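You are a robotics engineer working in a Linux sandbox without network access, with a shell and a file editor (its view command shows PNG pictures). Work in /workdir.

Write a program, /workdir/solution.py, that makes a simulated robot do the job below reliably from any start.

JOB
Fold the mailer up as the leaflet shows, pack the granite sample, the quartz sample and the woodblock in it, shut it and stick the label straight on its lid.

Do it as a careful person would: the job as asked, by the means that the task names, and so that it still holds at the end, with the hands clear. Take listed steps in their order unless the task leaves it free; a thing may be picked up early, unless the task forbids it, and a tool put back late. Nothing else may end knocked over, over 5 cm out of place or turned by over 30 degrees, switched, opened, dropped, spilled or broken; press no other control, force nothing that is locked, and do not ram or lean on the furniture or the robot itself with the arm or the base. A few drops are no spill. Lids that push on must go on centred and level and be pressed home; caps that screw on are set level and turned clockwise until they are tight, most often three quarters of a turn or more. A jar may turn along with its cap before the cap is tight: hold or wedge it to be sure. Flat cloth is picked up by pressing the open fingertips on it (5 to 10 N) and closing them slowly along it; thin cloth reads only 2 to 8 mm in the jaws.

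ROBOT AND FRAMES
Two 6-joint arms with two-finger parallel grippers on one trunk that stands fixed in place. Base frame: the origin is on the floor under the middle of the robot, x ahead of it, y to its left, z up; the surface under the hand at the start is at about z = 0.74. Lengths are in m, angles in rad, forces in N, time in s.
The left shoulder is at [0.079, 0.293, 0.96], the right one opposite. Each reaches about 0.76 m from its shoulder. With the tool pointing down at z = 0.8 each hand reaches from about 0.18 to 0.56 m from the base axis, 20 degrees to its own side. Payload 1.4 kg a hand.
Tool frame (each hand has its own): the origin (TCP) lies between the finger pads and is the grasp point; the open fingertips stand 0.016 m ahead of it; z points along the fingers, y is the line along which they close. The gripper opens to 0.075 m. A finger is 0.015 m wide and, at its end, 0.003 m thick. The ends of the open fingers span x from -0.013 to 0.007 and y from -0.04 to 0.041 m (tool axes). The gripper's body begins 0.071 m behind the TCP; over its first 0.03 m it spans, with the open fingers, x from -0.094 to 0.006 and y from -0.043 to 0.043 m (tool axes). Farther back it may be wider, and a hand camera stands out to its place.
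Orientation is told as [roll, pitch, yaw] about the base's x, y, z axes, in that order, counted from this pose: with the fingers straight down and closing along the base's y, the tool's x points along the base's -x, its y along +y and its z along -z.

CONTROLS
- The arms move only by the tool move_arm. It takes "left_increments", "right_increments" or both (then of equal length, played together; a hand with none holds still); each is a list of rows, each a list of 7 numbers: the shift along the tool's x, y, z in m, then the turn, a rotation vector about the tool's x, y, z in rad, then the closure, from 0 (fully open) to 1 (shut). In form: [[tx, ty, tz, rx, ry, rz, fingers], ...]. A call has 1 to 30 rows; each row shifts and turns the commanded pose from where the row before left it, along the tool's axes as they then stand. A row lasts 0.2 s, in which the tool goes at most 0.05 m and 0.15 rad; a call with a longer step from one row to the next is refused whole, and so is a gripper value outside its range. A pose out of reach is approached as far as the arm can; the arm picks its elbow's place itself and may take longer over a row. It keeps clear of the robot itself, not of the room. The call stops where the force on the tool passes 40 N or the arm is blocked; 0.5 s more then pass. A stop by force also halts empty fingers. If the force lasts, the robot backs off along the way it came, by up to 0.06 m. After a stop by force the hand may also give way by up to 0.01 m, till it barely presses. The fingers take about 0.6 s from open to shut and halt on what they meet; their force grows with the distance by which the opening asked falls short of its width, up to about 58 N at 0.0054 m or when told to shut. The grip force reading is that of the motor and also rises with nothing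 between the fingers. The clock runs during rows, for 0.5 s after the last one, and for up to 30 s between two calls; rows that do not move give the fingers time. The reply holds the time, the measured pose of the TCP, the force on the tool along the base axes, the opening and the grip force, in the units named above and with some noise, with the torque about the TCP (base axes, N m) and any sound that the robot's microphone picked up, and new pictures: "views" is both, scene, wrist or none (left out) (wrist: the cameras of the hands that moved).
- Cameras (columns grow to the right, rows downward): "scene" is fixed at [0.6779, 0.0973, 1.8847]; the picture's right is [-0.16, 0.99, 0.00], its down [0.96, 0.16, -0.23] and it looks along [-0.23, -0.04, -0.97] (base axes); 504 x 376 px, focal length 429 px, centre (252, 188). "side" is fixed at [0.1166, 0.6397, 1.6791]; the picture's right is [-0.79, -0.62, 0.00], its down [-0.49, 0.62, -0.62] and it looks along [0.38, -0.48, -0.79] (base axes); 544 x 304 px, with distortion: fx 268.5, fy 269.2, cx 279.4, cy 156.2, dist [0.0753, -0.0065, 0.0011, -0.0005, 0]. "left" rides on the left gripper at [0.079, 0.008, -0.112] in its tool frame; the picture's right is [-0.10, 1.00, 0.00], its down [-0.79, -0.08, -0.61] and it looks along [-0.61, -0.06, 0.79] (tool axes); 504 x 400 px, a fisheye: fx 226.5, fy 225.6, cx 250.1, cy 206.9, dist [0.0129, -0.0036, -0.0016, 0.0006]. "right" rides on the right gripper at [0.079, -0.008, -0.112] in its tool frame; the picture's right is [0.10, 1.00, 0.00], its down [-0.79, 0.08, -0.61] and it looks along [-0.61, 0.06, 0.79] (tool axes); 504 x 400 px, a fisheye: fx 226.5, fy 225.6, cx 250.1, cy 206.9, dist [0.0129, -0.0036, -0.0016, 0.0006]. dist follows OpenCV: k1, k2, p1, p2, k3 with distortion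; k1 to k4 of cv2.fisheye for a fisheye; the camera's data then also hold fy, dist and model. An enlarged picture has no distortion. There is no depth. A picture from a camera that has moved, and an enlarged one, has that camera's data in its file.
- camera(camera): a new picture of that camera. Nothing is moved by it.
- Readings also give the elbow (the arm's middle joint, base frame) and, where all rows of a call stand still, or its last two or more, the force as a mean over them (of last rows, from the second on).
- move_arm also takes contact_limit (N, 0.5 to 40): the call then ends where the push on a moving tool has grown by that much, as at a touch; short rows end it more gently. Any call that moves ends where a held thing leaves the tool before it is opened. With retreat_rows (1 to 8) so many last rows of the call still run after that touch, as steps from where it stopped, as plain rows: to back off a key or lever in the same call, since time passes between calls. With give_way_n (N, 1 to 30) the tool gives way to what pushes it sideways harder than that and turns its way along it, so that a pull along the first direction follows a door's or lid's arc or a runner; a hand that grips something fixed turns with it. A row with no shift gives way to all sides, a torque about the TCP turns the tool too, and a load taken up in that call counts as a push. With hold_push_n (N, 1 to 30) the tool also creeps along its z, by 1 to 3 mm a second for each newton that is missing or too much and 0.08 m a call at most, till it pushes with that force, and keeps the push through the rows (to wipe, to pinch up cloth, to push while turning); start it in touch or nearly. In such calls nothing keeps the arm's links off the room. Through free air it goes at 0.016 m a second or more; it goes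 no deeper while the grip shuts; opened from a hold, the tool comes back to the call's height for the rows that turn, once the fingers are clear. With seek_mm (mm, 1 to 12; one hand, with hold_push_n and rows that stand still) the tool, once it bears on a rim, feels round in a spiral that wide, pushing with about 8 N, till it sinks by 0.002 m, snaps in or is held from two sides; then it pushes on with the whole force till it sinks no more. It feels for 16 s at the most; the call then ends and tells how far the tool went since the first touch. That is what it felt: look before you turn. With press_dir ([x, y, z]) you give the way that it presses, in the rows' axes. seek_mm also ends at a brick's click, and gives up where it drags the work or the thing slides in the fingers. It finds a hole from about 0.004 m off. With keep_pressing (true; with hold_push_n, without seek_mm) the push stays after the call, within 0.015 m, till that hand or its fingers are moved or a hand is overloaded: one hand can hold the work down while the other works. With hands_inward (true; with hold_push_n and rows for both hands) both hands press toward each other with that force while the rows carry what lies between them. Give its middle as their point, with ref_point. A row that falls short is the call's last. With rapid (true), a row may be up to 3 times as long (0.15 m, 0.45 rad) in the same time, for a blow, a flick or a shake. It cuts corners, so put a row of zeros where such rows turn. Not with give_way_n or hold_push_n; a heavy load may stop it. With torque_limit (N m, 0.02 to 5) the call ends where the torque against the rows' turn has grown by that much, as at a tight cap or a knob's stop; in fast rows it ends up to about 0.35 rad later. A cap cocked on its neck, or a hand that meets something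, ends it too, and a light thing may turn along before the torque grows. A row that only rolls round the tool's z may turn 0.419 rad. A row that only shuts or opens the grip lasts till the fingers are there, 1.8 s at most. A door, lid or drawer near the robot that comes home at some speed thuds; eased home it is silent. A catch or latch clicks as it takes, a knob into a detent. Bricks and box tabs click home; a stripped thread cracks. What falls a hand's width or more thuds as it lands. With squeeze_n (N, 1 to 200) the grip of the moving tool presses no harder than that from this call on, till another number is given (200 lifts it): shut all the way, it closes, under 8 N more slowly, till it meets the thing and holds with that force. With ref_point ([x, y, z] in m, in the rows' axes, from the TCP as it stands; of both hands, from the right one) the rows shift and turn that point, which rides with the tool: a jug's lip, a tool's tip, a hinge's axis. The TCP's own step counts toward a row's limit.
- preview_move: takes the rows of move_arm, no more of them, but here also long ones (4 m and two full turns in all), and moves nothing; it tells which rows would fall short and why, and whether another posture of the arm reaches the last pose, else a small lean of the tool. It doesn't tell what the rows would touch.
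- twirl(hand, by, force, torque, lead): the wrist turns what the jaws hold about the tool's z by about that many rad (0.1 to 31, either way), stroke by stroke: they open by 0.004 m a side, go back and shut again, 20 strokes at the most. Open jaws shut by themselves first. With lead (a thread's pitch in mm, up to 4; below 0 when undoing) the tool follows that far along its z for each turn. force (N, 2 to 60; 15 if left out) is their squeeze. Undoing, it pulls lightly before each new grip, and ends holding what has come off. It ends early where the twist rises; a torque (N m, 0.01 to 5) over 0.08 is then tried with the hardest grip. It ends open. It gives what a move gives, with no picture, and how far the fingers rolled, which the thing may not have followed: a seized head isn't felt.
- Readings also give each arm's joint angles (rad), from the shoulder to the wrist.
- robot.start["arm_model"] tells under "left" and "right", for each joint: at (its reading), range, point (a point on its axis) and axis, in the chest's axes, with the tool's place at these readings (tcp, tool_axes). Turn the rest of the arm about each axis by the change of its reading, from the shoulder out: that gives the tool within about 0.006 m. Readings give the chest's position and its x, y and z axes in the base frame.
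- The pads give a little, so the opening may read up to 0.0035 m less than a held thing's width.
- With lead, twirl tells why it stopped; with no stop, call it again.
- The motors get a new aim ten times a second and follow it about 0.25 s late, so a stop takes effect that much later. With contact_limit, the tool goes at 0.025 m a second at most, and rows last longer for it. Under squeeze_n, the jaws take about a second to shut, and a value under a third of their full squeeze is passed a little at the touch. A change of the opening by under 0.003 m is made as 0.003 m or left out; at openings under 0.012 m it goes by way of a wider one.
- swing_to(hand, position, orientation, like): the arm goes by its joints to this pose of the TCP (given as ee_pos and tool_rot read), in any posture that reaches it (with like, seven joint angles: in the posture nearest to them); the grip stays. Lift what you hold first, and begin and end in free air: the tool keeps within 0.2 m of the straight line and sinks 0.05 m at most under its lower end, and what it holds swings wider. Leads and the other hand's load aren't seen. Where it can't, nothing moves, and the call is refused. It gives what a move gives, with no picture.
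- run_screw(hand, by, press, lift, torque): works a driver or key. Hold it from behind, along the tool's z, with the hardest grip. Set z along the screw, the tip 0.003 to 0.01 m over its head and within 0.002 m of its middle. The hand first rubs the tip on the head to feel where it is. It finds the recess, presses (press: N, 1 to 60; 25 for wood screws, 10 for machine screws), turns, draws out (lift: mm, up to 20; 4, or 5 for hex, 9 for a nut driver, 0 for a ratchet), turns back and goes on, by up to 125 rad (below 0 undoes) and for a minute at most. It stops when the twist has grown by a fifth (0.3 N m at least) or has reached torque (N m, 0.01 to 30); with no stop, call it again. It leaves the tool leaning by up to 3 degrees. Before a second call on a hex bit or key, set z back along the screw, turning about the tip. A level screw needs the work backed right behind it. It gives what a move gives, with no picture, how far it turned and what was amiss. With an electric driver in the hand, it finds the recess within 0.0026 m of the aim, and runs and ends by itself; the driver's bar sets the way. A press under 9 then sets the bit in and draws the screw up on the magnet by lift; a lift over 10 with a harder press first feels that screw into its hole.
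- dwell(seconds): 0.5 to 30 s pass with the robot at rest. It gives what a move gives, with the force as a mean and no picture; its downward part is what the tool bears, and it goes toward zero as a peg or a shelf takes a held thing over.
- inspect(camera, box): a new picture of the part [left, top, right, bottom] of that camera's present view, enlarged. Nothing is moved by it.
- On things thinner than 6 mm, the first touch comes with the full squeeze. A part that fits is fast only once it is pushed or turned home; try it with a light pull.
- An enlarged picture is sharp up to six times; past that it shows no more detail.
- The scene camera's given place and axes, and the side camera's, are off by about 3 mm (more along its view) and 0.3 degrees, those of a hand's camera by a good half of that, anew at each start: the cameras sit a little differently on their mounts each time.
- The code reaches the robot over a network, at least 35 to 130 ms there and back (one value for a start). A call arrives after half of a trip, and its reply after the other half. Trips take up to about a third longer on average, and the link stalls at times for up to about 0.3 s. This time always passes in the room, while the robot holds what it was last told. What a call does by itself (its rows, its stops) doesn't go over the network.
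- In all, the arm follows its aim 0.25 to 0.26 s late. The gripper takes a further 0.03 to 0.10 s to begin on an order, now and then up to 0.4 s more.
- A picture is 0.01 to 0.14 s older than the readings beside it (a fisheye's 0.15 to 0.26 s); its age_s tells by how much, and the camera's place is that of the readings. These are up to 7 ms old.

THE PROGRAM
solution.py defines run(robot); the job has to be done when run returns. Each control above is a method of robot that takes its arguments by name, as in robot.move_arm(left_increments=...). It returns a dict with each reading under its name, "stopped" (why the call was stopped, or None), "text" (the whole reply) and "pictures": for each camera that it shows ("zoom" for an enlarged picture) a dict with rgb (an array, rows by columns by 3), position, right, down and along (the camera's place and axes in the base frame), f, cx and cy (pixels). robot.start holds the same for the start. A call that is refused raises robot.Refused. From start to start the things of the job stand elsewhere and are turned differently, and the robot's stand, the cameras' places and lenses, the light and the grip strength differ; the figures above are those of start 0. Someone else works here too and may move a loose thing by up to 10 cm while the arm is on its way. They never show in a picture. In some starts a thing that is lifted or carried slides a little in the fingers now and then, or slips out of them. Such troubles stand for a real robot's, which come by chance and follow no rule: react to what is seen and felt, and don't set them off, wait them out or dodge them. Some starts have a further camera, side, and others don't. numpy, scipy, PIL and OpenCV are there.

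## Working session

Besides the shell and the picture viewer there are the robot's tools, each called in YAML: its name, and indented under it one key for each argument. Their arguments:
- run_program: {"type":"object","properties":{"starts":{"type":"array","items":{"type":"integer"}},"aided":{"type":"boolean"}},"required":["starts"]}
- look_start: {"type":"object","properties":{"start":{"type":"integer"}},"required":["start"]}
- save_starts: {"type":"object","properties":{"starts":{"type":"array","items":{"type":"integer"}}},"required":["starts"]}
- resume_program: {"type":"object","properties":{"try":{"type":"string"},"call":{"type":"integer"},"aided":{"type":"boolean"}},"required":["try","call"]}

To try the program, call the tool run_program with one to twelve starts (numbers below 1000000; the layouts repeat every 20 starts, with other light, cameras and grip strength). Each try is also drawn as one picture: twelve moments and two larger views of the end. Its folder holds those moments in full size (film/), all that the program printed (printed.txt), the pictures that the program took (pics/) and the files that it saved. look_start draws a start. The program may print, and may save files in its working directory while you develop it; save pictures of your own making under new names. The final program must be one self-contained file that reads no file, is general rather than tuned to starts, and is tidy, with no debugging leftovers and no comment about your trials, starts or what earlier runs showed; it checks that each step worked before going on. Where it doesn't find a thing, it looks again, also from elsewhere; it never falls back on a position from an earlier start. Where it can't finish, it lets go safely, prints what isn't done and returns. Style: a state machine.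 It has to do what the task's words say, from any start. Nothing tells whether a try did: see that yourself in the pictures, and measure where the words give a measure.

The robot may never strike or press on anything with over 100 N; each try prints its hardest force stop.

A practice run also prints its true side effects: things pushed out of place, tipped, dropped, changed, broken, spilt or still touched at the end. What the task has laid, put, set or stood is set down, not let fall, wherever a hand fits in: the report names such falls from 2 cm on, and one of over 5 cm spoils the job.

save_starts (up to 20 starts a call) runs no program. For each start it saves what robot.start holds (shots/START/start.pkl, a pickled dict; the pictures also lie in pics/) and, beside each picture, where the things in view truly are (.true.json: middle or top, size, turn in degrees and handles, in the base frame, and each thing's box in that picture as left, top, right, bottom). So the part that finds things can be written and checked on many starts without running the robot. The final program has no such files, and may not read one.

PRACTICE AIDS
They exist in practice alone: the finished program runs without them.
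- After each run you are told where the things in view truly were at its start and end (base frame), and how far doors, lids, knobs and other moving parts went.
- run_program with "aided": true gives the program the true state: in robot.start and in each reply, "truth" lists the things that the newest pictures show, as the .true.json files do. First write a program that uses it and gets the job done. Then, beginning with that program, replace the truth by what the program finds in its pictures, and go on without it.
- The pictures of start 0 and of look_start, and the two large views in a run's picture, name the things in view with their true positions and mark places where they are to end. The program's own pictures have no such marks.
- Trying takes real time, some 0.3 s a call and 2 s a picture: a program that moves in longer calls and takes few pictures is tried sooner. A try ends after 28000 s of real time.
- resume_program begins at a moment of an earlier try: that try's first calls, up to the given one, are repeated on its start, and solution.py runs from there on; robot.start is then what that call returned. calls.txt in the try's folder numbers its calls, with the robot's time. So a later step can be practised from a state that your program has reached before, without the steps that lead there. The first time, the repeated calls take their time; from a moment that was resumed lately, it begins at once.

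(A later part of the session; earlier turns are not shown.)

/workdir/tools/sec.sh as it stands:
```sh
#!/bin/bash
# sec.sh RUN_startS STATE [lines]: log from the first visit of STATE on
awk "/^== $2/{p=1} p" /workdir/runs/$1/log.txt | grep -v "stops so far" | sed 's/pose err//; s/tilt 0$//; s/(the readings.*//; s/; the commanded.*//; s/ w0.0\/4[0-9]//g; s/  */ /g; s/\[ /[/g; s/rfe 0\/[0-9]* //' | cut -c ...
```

```bash
cd /workdir; grep -n -A7 "^let go 90" runs/063_start117/log.txt | head -12 | cut -c1-230; echo; grep -n -A7 "^let go 89" runs/063_start106/log.txt | head -8 | cut -c1-230; echo; grep -n -A5 "^pressed 22" runs/063_start110/log.txt | head -8 | cut -c1-230;  echo; grep -n -A5 "^let go 88" runs/063_start110/log.txt | head -6 | cut -c1-230; echo; grep -n -A5 "^let go 50" runs/063_start112/log.txt | head -6 | cut -c1-230; echo; grep -n -A5 "^let go 53" runs/063_start103/log.txt | head -6 | cut -c1-230
```

```text
133:let go 90 #327 t589 r [100 -20  88] d[-1 -2  1] F[0 0 0] w29.8/0 l [-65 -62  49] d[ 0 -1 -3] F[  0   0 -12] w2.6/60 | fron=90 lfe=90 lo=90 lt=82 li=97 rfe=90 ro=90 rt=69 ri=109 | pose err [-0.2  6.9 -1.4] -0.1 tilt 0
134-stood again #330 t598 r [103 -12  59] d[-18   7  13] F[ 0  1 -3] w36.2/0 l [-65 -62  49] d[ 0 -1 -3] F[  1   0 -13] w2.6/59 | fron=90 lfe=90 lo=90 lt=82 li=97 rfe=88 rbe=88 ro=59 rt=53 ri=65 | pose err [-0.3  5.9 -0.4] -0.1 ti
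135-rolling #332 t600 r [ 77 -12  55] d[ 23  -8 -15] F[ 0 -1  0] w49.0/0 l [-65 -62  49] d[ 0 -1 -3] F[  0   0 -12] w2.6/59 | fron=90 lfe=90 lo=90 lt=82 li=97 rfe=84 rbe=85 ro=24 rt=54 ri=70 | pose err [-0.3  5.9 -1.4] -0.1 tilt 0
136-rolling #334 t603 r [ 86 -12  14] d[18 -2  7] F[ 3  2 -7] w32.3/36 l [-65 -62  49] d[-1 -1 -2] F[  2   0 -13] w2.6/59 | fron=90 lfe=90 lo=90 lt=82 li=97 rfe=80 rbe=86 ro=-4 rt=75 ri=90 | pose err [-0.3  5.9 -2.4] -0.1 tilt 1
137-rolled #336 t605 r [ 98 -12  22] d[20 -2  3] F[ 0  1 -2] w28.2/32 l [-65 -62  49] d[-1 -1 -2] F[  2   0 -13] w2.6/59 | fron=90 lfe=90 lo=90 lt=82 li=97 rfe=81 rbe=86 ro=-8 rt=86 ri=80 | pose err [-1.3  6.  -4.4] -0.1 tilt 2
138-pinched 13 #339 t622 r [ 99 -12  24] d[2 1 1] F[ 0  1 -1] w2.6/14 l [-65 -62  49] d[ 0 -1 -2] F[  0   0 -14] w2.6/59 | fron=90 lfe=90 lo=90 lt=82 li=97 rfe=90 rbe=86 ro=0 rt=54 ri=65 | pose err [-1.2  7.  -3.4] -0.1 tilt 1
139-slid down 28 #341 t625 r [ 99 -12  23] d[  1  -7 -12] F[  1  -1 -23] w2.6/14 l [-65 -62  49] d[ 1  1 -3] F[ -1  -1 -11] w2.6/59 | fron=91 lfe=90 lo=90 lt=82 li=97 rfe=90 rbe=86 ro=1 rt=54 ri=65 | pose err [-2.2  8.  -0.4] 0.9 
140-pinched 16 #345 t632 r [ 99 -12  24] d[2 2 2] F[0 0 0] w2.6/21 l [-65 -62  49] d[ 1 -1 -3] F[ -1   0 -13] w2.6/60 | fron=91 lfe=90 lo=90 lt=82 li=97 rfe=91 rbe=89 ro=1 rt=54 ri=65 | pose err [-2.2  8.  -1.4] -0.1 tilt 0
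--
172:let go 90 #437 t793 r [ 99 -20  88] d[-1 -1  3] F[0 0 0] w30.1/0 l [-65 -62  49] d[ 1 -1 -3] F[  0   0 -12] w2.6/59 | fron=91 lfe=90 lbe=90 lo=90 lt=82 li=97 rfe=82 rbe=86 ri=59 | pose err [-1.2  7.  -1.4] -0.1 tilt 0
173-stood again #442 t811 r [103 -12  59] d[-12   0   3] F[-1  1  0] w35.8/0 l [-65 -62  49] d[ 2 -1 -3] F[ -1   0 -11] w2.6/59 | fron=91 lfe=90 lbe=90 lo=90 lt=82 li=97 rfe=75 rbe=86 ro=1 ri=59 | pose err [-1.2  7.  -1.4] -0.1 ti
174-rolling #444 t813 r [ 77 -12  55] d[ 24 -13 -17] F[0 0 1] w49.0/0 l [-65 -62  49] d[ 2 -1 -3] F[  0   0 -12] w2.6/59 | fron=91 lfe=90 lo=90 lt=82 li=97 rfe=75 rbe=86 ro=0 rt=46 ri=59 | pose err [-1.2  7.  -1.4] -0.1 tilt 0

143:let go 89 #350 t605 l [ 98 -20  88] d[-2 -2  3] F[0 0 0] w29.9/0 r [-104   16   42] d[1 0 0] F[  1   1 -12] w1.9/56 | lfe=89 lo=89 lt=66 li=72 rfe=83 rbe=89 ro=37 rt=33 ri=2 | pose err [-3.6  2.7  0.9] -0.8 tilt 0
144-stood again #352 t612 l [103 -12  59] d[-15   3   8] F[ 0  2 -3] w36.0/0 r [-104   16   42] d[ 0 -1 -1] F[  1   2 -12] w1.9/56 | lfe=97 lbe=88 lo=61 lt=48 li=70 rfe=83 rbe=89 ro=37 rt=33 ri=2 | pose err [-3.6  1.7  0.9] -0.8 t
145-rolling #354 t614 l [ 77 -12  55] d[ 17 -10  -8] F[0 0 0] w46.7/0 r [-104   16   42] d[ 0 -1 -1] F[  1   2 -12] w1.9/56 | lfe=83 lbe=87 lo=32 lt=43 li=73 rfe=83 rbe=89 ro=37 rt=33 ri=2 | pose err [-3.6  1.7  0.9] -0.8 tilt 0
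146-rolling #356 t616 l [ 86 -12  14] d[13 -4 -2] F[ 1  0 -2] w25.2/0 r [-104   16   42] d[ 0  0 -1] F[  0   1 -12] w1.9/56 | lfe=85 lbe=85 lo=4 lt=66 li=113 rfe=83 rbe=89 ro=37 rt=33 ri=2 | pose err [-4.6  2.7  0.9] -0.8 tilt 0
147-rolled #358 t618 l [ 98 -12  22] d[ 3 -2  0] F[0 0 0] w22.2/0 r [-104   16   42] d[ 0  0 -1] F[  1   2 -13] w1.9/56 | lfe=88 lbe=88 lo=12 lt=63 li=108 rfe=83 rbe=89 ro=37 rt=33 ri=2 | pose err [-4.6  1.7  0.9] -0.8 tilt 0
148-pinched 13 #361 t622 l [ 99 -12  24] d[-2  1  3] F[ 1 -1  0] w2.6/14 r [-104   16   42] d[ 0 -1 -1] F[  0   2 -12] w1.9/56 | lfe=90 lbe=86 lo=13 lt=55 li=98 rfe=83 rbe=89 ro=37 rt=33 ri=2 | pose err [-3.6  1.7 -0.1] -0.8 tilt 
149-slid down 28 #363 t625 l [ 99 -12  25] d[ 0 -3 -4] F[  1   0 -23] w2.6/14 r [-104   16   42] d[ 1  0 -1] F[  0   1 -13] w1.9/56 | lfe=90 lbe=86 lo=12 lt=54 li=97 rfe=83 rbe=90 ro=37 rt=33 ri=2 | pose err [-3.6  2.7  0.9] -0.8 
150-pinched 16 #367 t631 l [ 99 -12  24] d[-1  1  3] F[1 0 0] w2.4/19 r [-104   16   42] d[ 1  0 -1] F[  0   2 -12] w1.9/56 | lfe=91 lbe=87 lo=20 lt=38 li=65 rfe=83 rbe=90 ro=37 rt=33 ri=2 | pose err [-3.6  2.7  0.9] -0.8 tilt 0

162:pressed 22 #408 t696 l [ 92 -12  68] d[ 1 -4 -4] F[  0   0 -22] w0.0/40 r [-109   19   42] d[ 4 -4 -4] F[ -1   0 -10] w2.4/23 | lfe=89 lbe=89 lo=87 lt=81 li=54 rfe=82 rbe=87 ro=37 rt=31 | pose err [-6.5  1.6  0.9] -0.5 tilt 0
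163-stood again #411 t705 l [103 -12  59] d[-13   5   9] F[ 0  3 -5] w35.9/0 r [-109   19   42] d[ 4 -4 -4] F[  0   0 -11] w2.4/23 | lfe=101 lbe=89 lo=63 lt=53 li=63 rfe=82 rbe=88 ro=37 rt=31 | pose err [-6.5  1.6  0.9] -0.5 tilt 
164-rolling #413 t707 l [ 77 -12  55] d[14 -9 -8] F[-1  0 -2] w48.9/0 r [-109   19   42] d[ 4 -4 -4] F[  0   0 -12] w2.4/23 | lfe=82 lbe=87 lo=35 lt=46 li=69 rfe=82 rbe=88 ro=37 rt=31 | pose err [-6.5  1.6  0.9] -0.5 tilt 0
165-rolling #415 t709 l [ 86 -12  14] d[10 -1 -2] F[ 0  0 -1] w25.4/0 r [-109   19   42] d[ 4 -5 -4] F[  0   1 -12] w2.4/23 | lfe=86 lbe=86 lo=2 lt=71 li=108 rfe=82 rbe=88 ro=37 rt=31 | pose err [-6.5  1.6  0.9] -0.5 tilt 0
166-rolled #417 t711 l [ 98 -12  22] d[3 0 0] F[-1  0  0] w22.4/0 r [-109   19   42] d[ 4 -4 -4] F[ -1   0 -11] w2.4/24 | lfe=88 lbe=88 lo=10 lt=68 li=102 rfe=82 rbe=88 ro=37 rt=31 | pose err [-6.5  1.6  0.9] -0.5 tilt 0
167-pinched 13 #420 t715 l [ 99 -12  24] d[-3  2  2] F[1 0 0] w2.7/14 r [-109   19   42] d[ 4 -4 -4] F[  0   0 -11] w2.4/24 | lfe=90 lbe=86 lo=11 lt=60 li=94 rfe=82 rbe=88 ro=37 rt=31 | pose err [-6.5  1.6 -0.1] -0.5 tilt 0
--
365:pressed 22 #951 t1606 l [111 -12  68] d[ 6 -3 -7] F[ -2  -2 -19] w0.0/41 r [-97  19  41] d[-25 -32 -34] F[ 0  0 -4] w0.0/40 | fron=85 back=45 lfe=81 lbe=86 lo=-0 lt=0 li=86 rfe=73 rbe=84 ro=16 | pose err [-67.8  15.6   1. ] -0

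134:let go 88 #331 t576 l [ 95 -20  88] d[ 2 -1  1] F[0 1 0] w30.2/0 r [-109   19   42] d[ 3 -4 -3] F[  0   0 -10] w2.4/23 | lfe=89 lo=89 lt=65 li=72 lw=-1 rfe=82 rbe=87 ro=37 rt=31 | pose err [-7.5  2.5  0.9] -0.5 tilt 0
135-stood again #334 t584 l [103 -12  59] d[-4 -2 -2] F[-1  1  0] w36.5/1 r [-109   19   42] d[ 4 -4 -3] F[ -1   1 -12] w2.4/24 | lfe=89 lbe=90 lo=88 lt=64 li=68 rfe=82 rbe=88 ro=37 rt=31 | pose err [-7.5  2.5 -0.1] -0.5 tilt 0
136-rolling #336 t587 l [ 77 -12  55] d[ 4 -4 -5] F[ 2  0 -2] w46.7/1 r [-109   19   42] d[ 3 -4 -3] F[  0   1 -12] w2.4/24 | lfe=89 lbe=90 lo=88 lt=65 li=91 rfe=82 rbe=88 ro=37 rt=31 | pose err [-7.5  2.5  0.9] -0.5 tilt 0
137-rolling #338 t589 l [ 86 -12  14] d[ 2 -2 -2] F[ 1  1 -2] w26.2/1 r [-109   19   42] d[ 4 -4 -3] F[ -1   1 -12] w2.4/23 | lfe=90 lbe=90 lo=90 lt=67 li=110 rfe=82 rbe=88 ro=37 rt=31 | pose err [-7.5  2.5  0.9] -0.5 tilt 0
138-rolled #340 t591 l [ 98 -12  22] d[-2 -1 -1] F[1 0 2] w23.2/1 r [-109   19   42] d[ 3 -4 -3] F[  0   0 -11] w2.4/23 | lfe=90 lbe=90 lo=90 lt=67 li=107 rfe=82 rbe=88 ro=37 rt=31 | pose err [-7.5  2.5 -0.1] -0.5 tilt 0
139-pinched 13 #343 t594 l [ 99 -12  24] d[-4 -1 -1] F[ 2 -1  0] w8.9/23 r [-109   19   42] d[ 3 -4 -3] F[  0   1 -12] w2.4/24 | lfe=90 lbe=90 lo=90 lt=68 li=112 rfe=82 rbe=88 ro=37 rt=31 | pose err [-7.5  2.5 -0.1] -0.5 tilt 0

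104:let go 50 #257 t457 l [ 99 -20  88] d[-1  1  3] F[0 0 0] w29.9/0 r [-103   18   42] d[3 1 1] F[  0   1 -11] w2.3/18 | lfe=84 lt=42 li=67 lw=-2 rfe=81 rbe=88 ro=40 rt=31 ri=3 | pose err [1.  1.  0.3] -0.1 tilt 0
105-stood again #259 t464 l [103 -12  59] d[ 3 -4  1] F[-2  1  0] w36.4/1 r [-103   18   42] d[2 1 1] F[  1   1 -13] w2.3/19 | lfe=89 lbe=90 lo=88 lt=39 li=81 rfe=81 rbe=89 ro=40 rt=31 ri=3 | pose err [-0.   2.  -1.7] -1.1 tilt 1
106-rolling #261 t466 l [ 77 -12  55] d[-7 -2  4] F[ 3  1 -6] w47.3/3 r [-103   18   42] d[3 1 1] F[  0   1 -12] w2.3/18 | lfe=88 lbe=89 lo=78 lt=36 li=85 rfe=81 rbe=88 ro=40 rt=31 ri=3 | pose err [-0.   2.   0.3] -1.1 tilt 0
107-rolling #263 t469 l [ 86 -12  14] d[-11  14  27] F[ -1  10 -24] w31.2/28 r [-103   18   42] d[2 3 2] F[  1   2 -14] w2.3/18 | lfe=89 lbe=90 lo=89 lt=-6 li=142 rfe=81 rbe=88 ro=40 rt=31 ri=3 | pose err [-1.1 -1.   0.3] 0.9 tilt
108-rolled #265 t471 l [ 98 -12  22] d[-6 12 18] F[-2  3 -8] w25.5/22 r [-103   18   42] d[2 3 2] F[  1   2 -14] w2.3/18 | lfe=90 lbe=90 lo=90 lt=-1 li=144 rfe=81 rbe=88 ro=40 rt=31 ri=3 | pose err [-1.1 -1.   0.3] 0.9 tilt 0
109-pinched 13 #268 t474 l [ 99 -12  24] d[-1 11 11] F[-1  1 -3] w12.2/7 r [-103   18   42] d[2 2 1] F[  1   1 -11] w2.3/18 | lfe=90 lbe=90 lo=90 lt=46 li=126 rfe=81 rbe=88 ro=39 rt=31 ri=3 | pose err [-1.1 -1.   0.3] 0.9 tilt 0

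98:let go 53 #242 t434 l [ 96 -20  88] d[1 0 2] F[0 0 0] w29.9/0 r [-104   17   42] d[ 2 -2 -1] F[  0   1 -11] w2.0/56 | lfe=83 lo=51 lt=48 li=67 lw=-1 rfe=82 rbe=89 ro=38 rt=30 ri=1 | pose err [-2.8  2.7  0.5] -0.5 tilt 0
99-stood again #244 t443 l [103 -12  59] d[-2 -2  2] F[ 0  1 -1] w36.4/1 r [-104   17   42] d[ 1 -2 -1] F[  0   1 -11] w2.0/56 | lfe=89 lbe=90 lo=89 lt=43 li=71 rfe=82 rbe=90 ro=38 rt=30 ri=1 | pose err [-3.7  3.7 -0.5] -1.5 tilt 
100-rolling #246 t445 l [ 77 -12  55] d[-6 -2  0] F[ 3  0 -2] w46.6/1 r [-104   17   42] d[ 1 -2 -1] F[  0   1 -10] w2.0/56 | lfe=88 lbe=89 lo=82 lt=40 li=87 rfe=82 rbe=89 ro=38 rt=30 ri=1 | pose err [-2.7  3.7  0.5] -0.5 tilt 0
101-rolling #248 t448 l [ 86 -12  14] d[ 6  0 -3] F[1 0 0] w26.5/2 r [-104   17   42] d[ 1 -1 -1] F[  0   1 -12] w2.0/56 | lfe=90 lbe=90 lo=90 lt=68 li=110 rfe=82 rbe=89 ro=38 rt=30 ri=1 | pose err [-2.7  3.7  0.5] -0.5 tilt 0
102-rolled #250 t449 l [ 98 -12  22] d[-2 -2  1] F[0 0 1] w21.8/1 r [-104   17   42] d[ 1 -1 -1] F[  0   1 -11] w2.0/56 | lfe=89 lbe=90 lo=89 lt=67 li=103 rfe=82 rbe=89 ro=38 rt=30 ri=1 | pose err [-2.7  3.7 -0.5] -0.5 tilt 0
103-pinched 13 #253 t453 l [ 99 -12  24] d[-1 -1  1] F[1 0 0] w8.8/23 r [-104   17   42] d[ 1 -1 -1] F[  0   1 -12] w2.0/56 | lfe=90 lbe=90 lo=90 lt=68 li=112 rfe=82 rbe=89 ro=38 rt=30 ri=1 | pose err [-2.7  3.7 -0.5] -0.5 tilt 0
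```

```bash
cd /workdir; sh tools/sec.sh 063_start116 shut 30 230; sh tools/sec.sh 063_start114 shut 22 230
```

```text
== shut #605 t1053
 look #609 right n=180 lid -2/-4 tuck 60/57 lt 90/80 li 90/99 rt 90/81 [-1.1 7.9 0.4] -2.6 
over #611 t1061 r [40 28 227] d[0 -2 -14] F[0 -1 0] w68.1/0 | lid=-4 tuck=57 lfe=90 lbe=90 lo=90 lt=80 li=99 lw=93 rt=81 rw=94 | [-1.1 7.9 0.4] -2.6 
pushed 85 #615 t1066 r [40 20 165] d[0 1 12] F[-1 2 -5] w62.4/1 | back=91 lid=6 tuck=99 lfe=90 lo=90 lt=80 li=99 lw=93 rt=81 rw=94 | [-1.1 7.9 0.4] -2.6 
pushed 6 1.6 #618 t1070 r [40 8 165] d[-1 -10 -5] F[0 3 -2] w44.7/2 | lid=8 tuck=112 lfe=90 lt=80 lw=93 rbe=90 ro=90 rt=81 ri=98 rw=94 | [-1.1 7.9 0.4] -2.6 
pushed 17 1.4 #620 t1072 r [40 -9 154] d[-1 1 2] F[0 0 -3] w44.5/0 | lid=12 tuck=113 lfe=90 lt=80 lw=93 rbe=90 ro=90 rt=81 ri=98 rw=94 | [-1.1 7.9 0.4] -2.6 
pushed 26 1.9 #622 t1073 r [40 -21 142] d[-2 5 5] F[1 -1 -2] w44.5/0 | lid=17 tuck=115 lfe=90 lt=80 lw=93 rbe=90 ro=90 rt=81 ri=98 rw=94 | [-1.1 7.9 0.4] -2.6 
pushed 35 2.8 #624 t1074 r [40 -32 129] d[-2 6 6] F[0 0 -4] w44.5/1 | lid=25 tuck=118 lt=80 lw=93 rfe=90 rbe=90 ro=90 rt=81 ri=98 rw=94 | [-1.1 7.9 0.4] -2.6 
pushed 44 4.0 #627 t1076 r [40 -39 114] d[-2 -1 4] F[1 0 -4] w39.3/4 | fron=90 lid=42 tuck=118 lw=93 rfe=90 rbe=90 ro=90 rt=81 ri=98 rw=94 | [-1.1 7.9 0.4] -2.6 
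pushed 52 4.1 #629 t1078 r [40 -43 101] d[2 -12 -5] F[0 1 -4] w40.3/3 | fron=90 lid=60 tuck=107 lw=93 rfe=90 rbe=90 ro=90 rt=81 ri=98 rw=94 | [-1.1 7.9 0.4] -2.6 
pushed 59 3.0 #631 t1079 r [40 -46 88] d[0 -10 -6] F[1 2 -4] w40.0/2 | fron=90 lid=68 tuck=104 lt=80 rfe=90 rbe=90 ro=90 rt=81 ri=98 rw=94 | [-0.2 3.8 0.4] -2.6 
pushed 65 2.6 #634 t1081 r [40 -48 80] d[1 -5 -3] F[0 1 -3] w40.8/3 | fron=90 back=91 lid=71 tuck=106 rfe=90 rbe=90 ro=90 rt=81 ri=98 rw=94 | [-0.2 2.8 0.4] -2.6 
pushed 70 2.6 #636 t1082 r [40 -51 73] d[0 -5 -2] F[-1 2 -3] w43.9/1 | fron=90 back=91 lid=74 tuck=101 rfe=90 rbe=90 ro=90 rt=81 ri=98 rw=94 | [0.8 1.8 0.4] -2.6 
opened #639 t1084 r [40 -32 83] d[4 -3 -6] F[0 1 -2] w50.2/0 | fron=90 lid=84 tuck=95 lt=80 rfe=90 rbe=90 ro=90 rt=81 ri=98 rw=94 | [-0.2 3.8 0.4] -2.6 
pressed #642 t1086 r [40 -36 68] d[3 2 0] F[-1 0 -11] w50.2/0 | fron=89 lid=91 tuck=88 lt=80 rfe=90 rbe=90 ro=90 rt=81 ri=98 rw=94 | [-0.2 3.8 0.4] -2.6 
 look #645 right n=177 lid 92/? lt 90/80 li 90/100 rt 90/81 ri 90/98 [-3. 3.9 0.4] -0.6 
shut #646 t1090 r [131 -54 130] d[4 -3 0] F[0 -1 0] w50.2/0 | lfe=90 lo=90 lt=80 li=100 lw=93 rfe=90 ro=90 rt=81 ri=98 rw=94 | [-3. 3.9 0.4] -0.6 
== take_label #648 t1091
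 stock #652 [] 1,-0,0 [-3. 3.9 0.4] -0.6 
label seen [-0.6 -3. -0.3] 0.94 #660 t1112 r [380 -73 125] d[0 -3 -4] F[0 -1 -1] w41.1/0 | | label [351.2 -10.5 75.1] yaw 23.6 tilt 0 size [0.06, 0.08, 0.0]
before 45 0 35 #662 t1115 r [372 -57 59] d[0 -2 -4] F[0 0 -1] w41.1/0 | | label [351.2 -10.5 75.1] yaw 23.6 tilt 0 size [0.06, 0.08, 0.0]
under #665 t1117 r [362 -31 63] d[0 -2 -3] F[-1 1 0] w41.1/0 | | label [351.2 -10.5 75.1] yaw 23.6 tilt 0 size [0.06, 0.08, 0.0]
pinched #668 t1120 r [362 -32 79] d[-1 1 2] F[0 -1 0] w0.3/57 | | label [350.2 -10.4 84.1] yaw 23.6 tilt 0 size [0.06, 0.08, 0.0]
peeling #671 t1122 r [361 -29 99] d[-2 1 2] F[0 0 0] w0.3/57 | | label [351.3 -9.5 94.1] yaw 23.6 tilt 27 size [0.06, 0.08, 0.0]
peeled 0.30 #674 t1125 r [356 -18 164] d[1 0 1] F[0 0 1] w0.3/57 | | label [351.4 -6.5 149.1] yaw 23.6 tilt 48 size [0.06, 0.08, 0.0]
== lay_label #676 t1126
 look #678 right n=176 rt 90/81 ri 90/98 [1.2 2.7 0.4] -0.8 
label sighted [20.4 13.8 -4.4] 0.57 #680 t1132 r [18 -11 119] d[0 -3 -5] F[0 0 0] w0.3/57 | | label [20.1 1.1 97.1] yaw 0.8 tilt 40 size [0.06, 0.08, 0.0]
left behind 0.05 #682 t1132 r [18 -11 119] d[0 -3 -5] F[0 0 0] w0.3/57 | | label [20.1 1.1 97.1] yaw 0.8 tilt 40 size [0.06, 0.08, 0.0]
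touched #684 t1135 r [22 -16 96] d[1 -2 -4] F[-1 0 -1] w0.3/57 | | label [24.1 1.9 83.1] yaw 0.8 tilt 24 size [0.06, 0.08, 0.0]
== shut #455 t859
 look #457 right n=296 lid -5/-3 tuck 60/57 lt 90/81 li 90/98 rt 90/81 [1.6 2.2 1.1] 0.5 
over #459 t865 r [40 36 229] d[1 0 -1] F[-1 2 1] w68.3/0 | back=89 lid=-3 tuck=57 lbe=90 lo=90 lt=81 li=98 lw=94 rt=81 rw=95 | [1.6 2.2 1.1] 0.5 
pushed 112 #463 t870 r [40 24 168] d[0 -1 5] F[-1 1 -5] w62.6/1 | back=91 lid=4 tuck=107 lo=90 lt=81 li=98 lw=94 rbe=90 rt=81 rw=95 | [1.6 2.2 1.1] 0.5 
pushed 2 1.6 #466 t872 r [40 14 168] d[2 -10 -5] F[-1 3 -1] w45.2/2 | lid=6 tuck=109 lo=90 lt=81 lw=94 rbe=90 ro=90 rt=81 ri=98 rw=95 | [1.6 3.2 1.1] 0.5 
pushed 17 1.4 #468 t874 r [40 -9 154] d[0 1 2] F[0 0 -3] w44.9/1 | lid=12 tuck=110 lo=90 lt=81 lw=94 rbe=90 ro=90 rt=81 ri=98 rw=95 | [1.6 3.2 1.1] 0.5 
pushed 26 2.0 #470 t876 r [40 -21 142] d[0 7 6] F[-1 -2 -4] w44.9/1 | lid=17 tuck=112 lt=81 lw=94 rfe=90 rbe=90 ro=90 rt=81 ri=98 rw=95 | [1.6 3.2 1.1] 0.5 
pushed 35 3.1 #472 t877 r [40 -32 129] d[-1 5 6] F[0 0 -4] w45.2/1 | lid=26 tuck=114 lt=81 lw=94 rfe=90 rbe=90 ro=90 rt=81 ri=98 rw=95 | [1.6 3.2 1.1] 0.5 
pushed 44 4.2 #475 t879 r [40 -39 114] d[-1 -8 -1] F[0 0 -4] w39.4/4 | fron=90 lid=48 tuck=109 lw=94 rfe=90 rbe=90 ro=90 rt=81 ri=98 rw=95 | [0.6 3.3 1.1] 0.5 
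pushed 52 3.6 #477 t881 r [40 -43 101] d[1 -14 -5] F[-1 3 -4] w40.1/3 | fron=90 lid=60 tuck=102 lt=81 rfe=90 rbe=90 ro=90 rt=81 ri=99 rw=95 | [1.6 3.2 1.1] 0.5 
pushed 59 2.6 #479 t883 r [40 -46 88] d[-5 1 6] F[0 1 -6] w39.8/2 | fron=90 lid=60 tuck=102 lw=94 rfe=90 rbe=90 ro=90 rt=81 ri=99 rw=95 | [5.9 -8.1 1.1] -0.5 
pushed 65 3.1 #482 t884 r [40 -48 80] d[-6 7 13] F[-3 3 -10] w41.1/4 | fron=91 lid=60 tuck=102 lw=94 rfe=90 rbe=90 ro=90 rt=81 ri=99 rw=95 | [7.8 -11.2 1.1] -0.5 
pushed 70 4.3 #484 t886 r [40 -51 73] d[-7 9 16] F[-3 5 -9] w44.5/3 | fron=91 lid=61 tuck=100 lw=94 rfe=90 rbe=90 ro=90 rt=81 ri=99 rw=95 | [8.6 -13.3 1.1] -0.5 
 TEXT #486 stopped in row 8 (right hand): the held thing left the tool
pushed 46 3.6 #491 t893 r [40 -40 110] d[2 -7 -5] F[2 0 -1] w38.1/1 | fron=91 lid=60 tuck=75 lw=94 rfe=90 rbe=90 ro=90 rt=80 ri=99 rw=95 | [8.6 -13.3 1.1] -0.5 
pushed 52 2.8 #493 t894 r [40 -43 101] d[4 -7 -6] F[0 0 -2] w38.1/0 | fron=91 lid=66 tuck=74 lt=81 rfe=90 rbe=90 ro=90 rt=80 ri=99 rw=95 | [8.6 -13.3 1.1] -0.5 
pushed 59 2.6 #495 t896 r [40 -46 88] d[5 -7 -8] F[0 1 -2] w38.1/0 | fron=91 lid=73 tuck=74 lt=81 rfe=90 rbe=90 ro=90 rt=80 ri=99 rw=95 | [8.6 -13.3 1.1] -0.5 
pushed 65 2.6 #498 t898 r [40 -48 80] d[6 -4 -8] F[0 0 -1] w38.1/1 | fron=91 lid=78 tuck=74 lt=81 rfe=90 rbe=90 ro=90 rt=80 ri=99 rw=95 | [8.6 -13.3 1.1] -0.5 
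pushed 70 2.6 #500 t899 r [40 -51 73] d[6 -3 -7] F[-1 0 -1] w44.5/1 | fron=91 lid=79 tuck=73 lt=81 rfe=90 rbe=90 ro=90 rt=80 ri=99 rw=95 | [8.6 -13.3 1.1] -0.5 
opened #503 t902 r [40 -32 83] d[5 -3 -6] F[0 0 -1] w48.6/1 | fron=91 lid=84 tuck=65 lt=81 rfe=90 rbe=90 ro=90 rt=80 ri=99 rw=95 | [7.8 -11.2 1.1] 0.5 
pressed #506 t904 r [40 -36 68] d[4 -1 5] F[-2 2 -13] w51.0/0 | fron=91 lid=87 tuck=45 lt=81 rfe=90 rbe=90 ro=90 rt=80 ri=99 rw=95 | [8.7 -12.3 1.1] -0.5 
 look #511 right n=301 lid 55/? tuck 88/54 lt 90/81 li 90/98 rt 90/80 ri 90/99 [1.6 0.4 1.9] 0.3 
```

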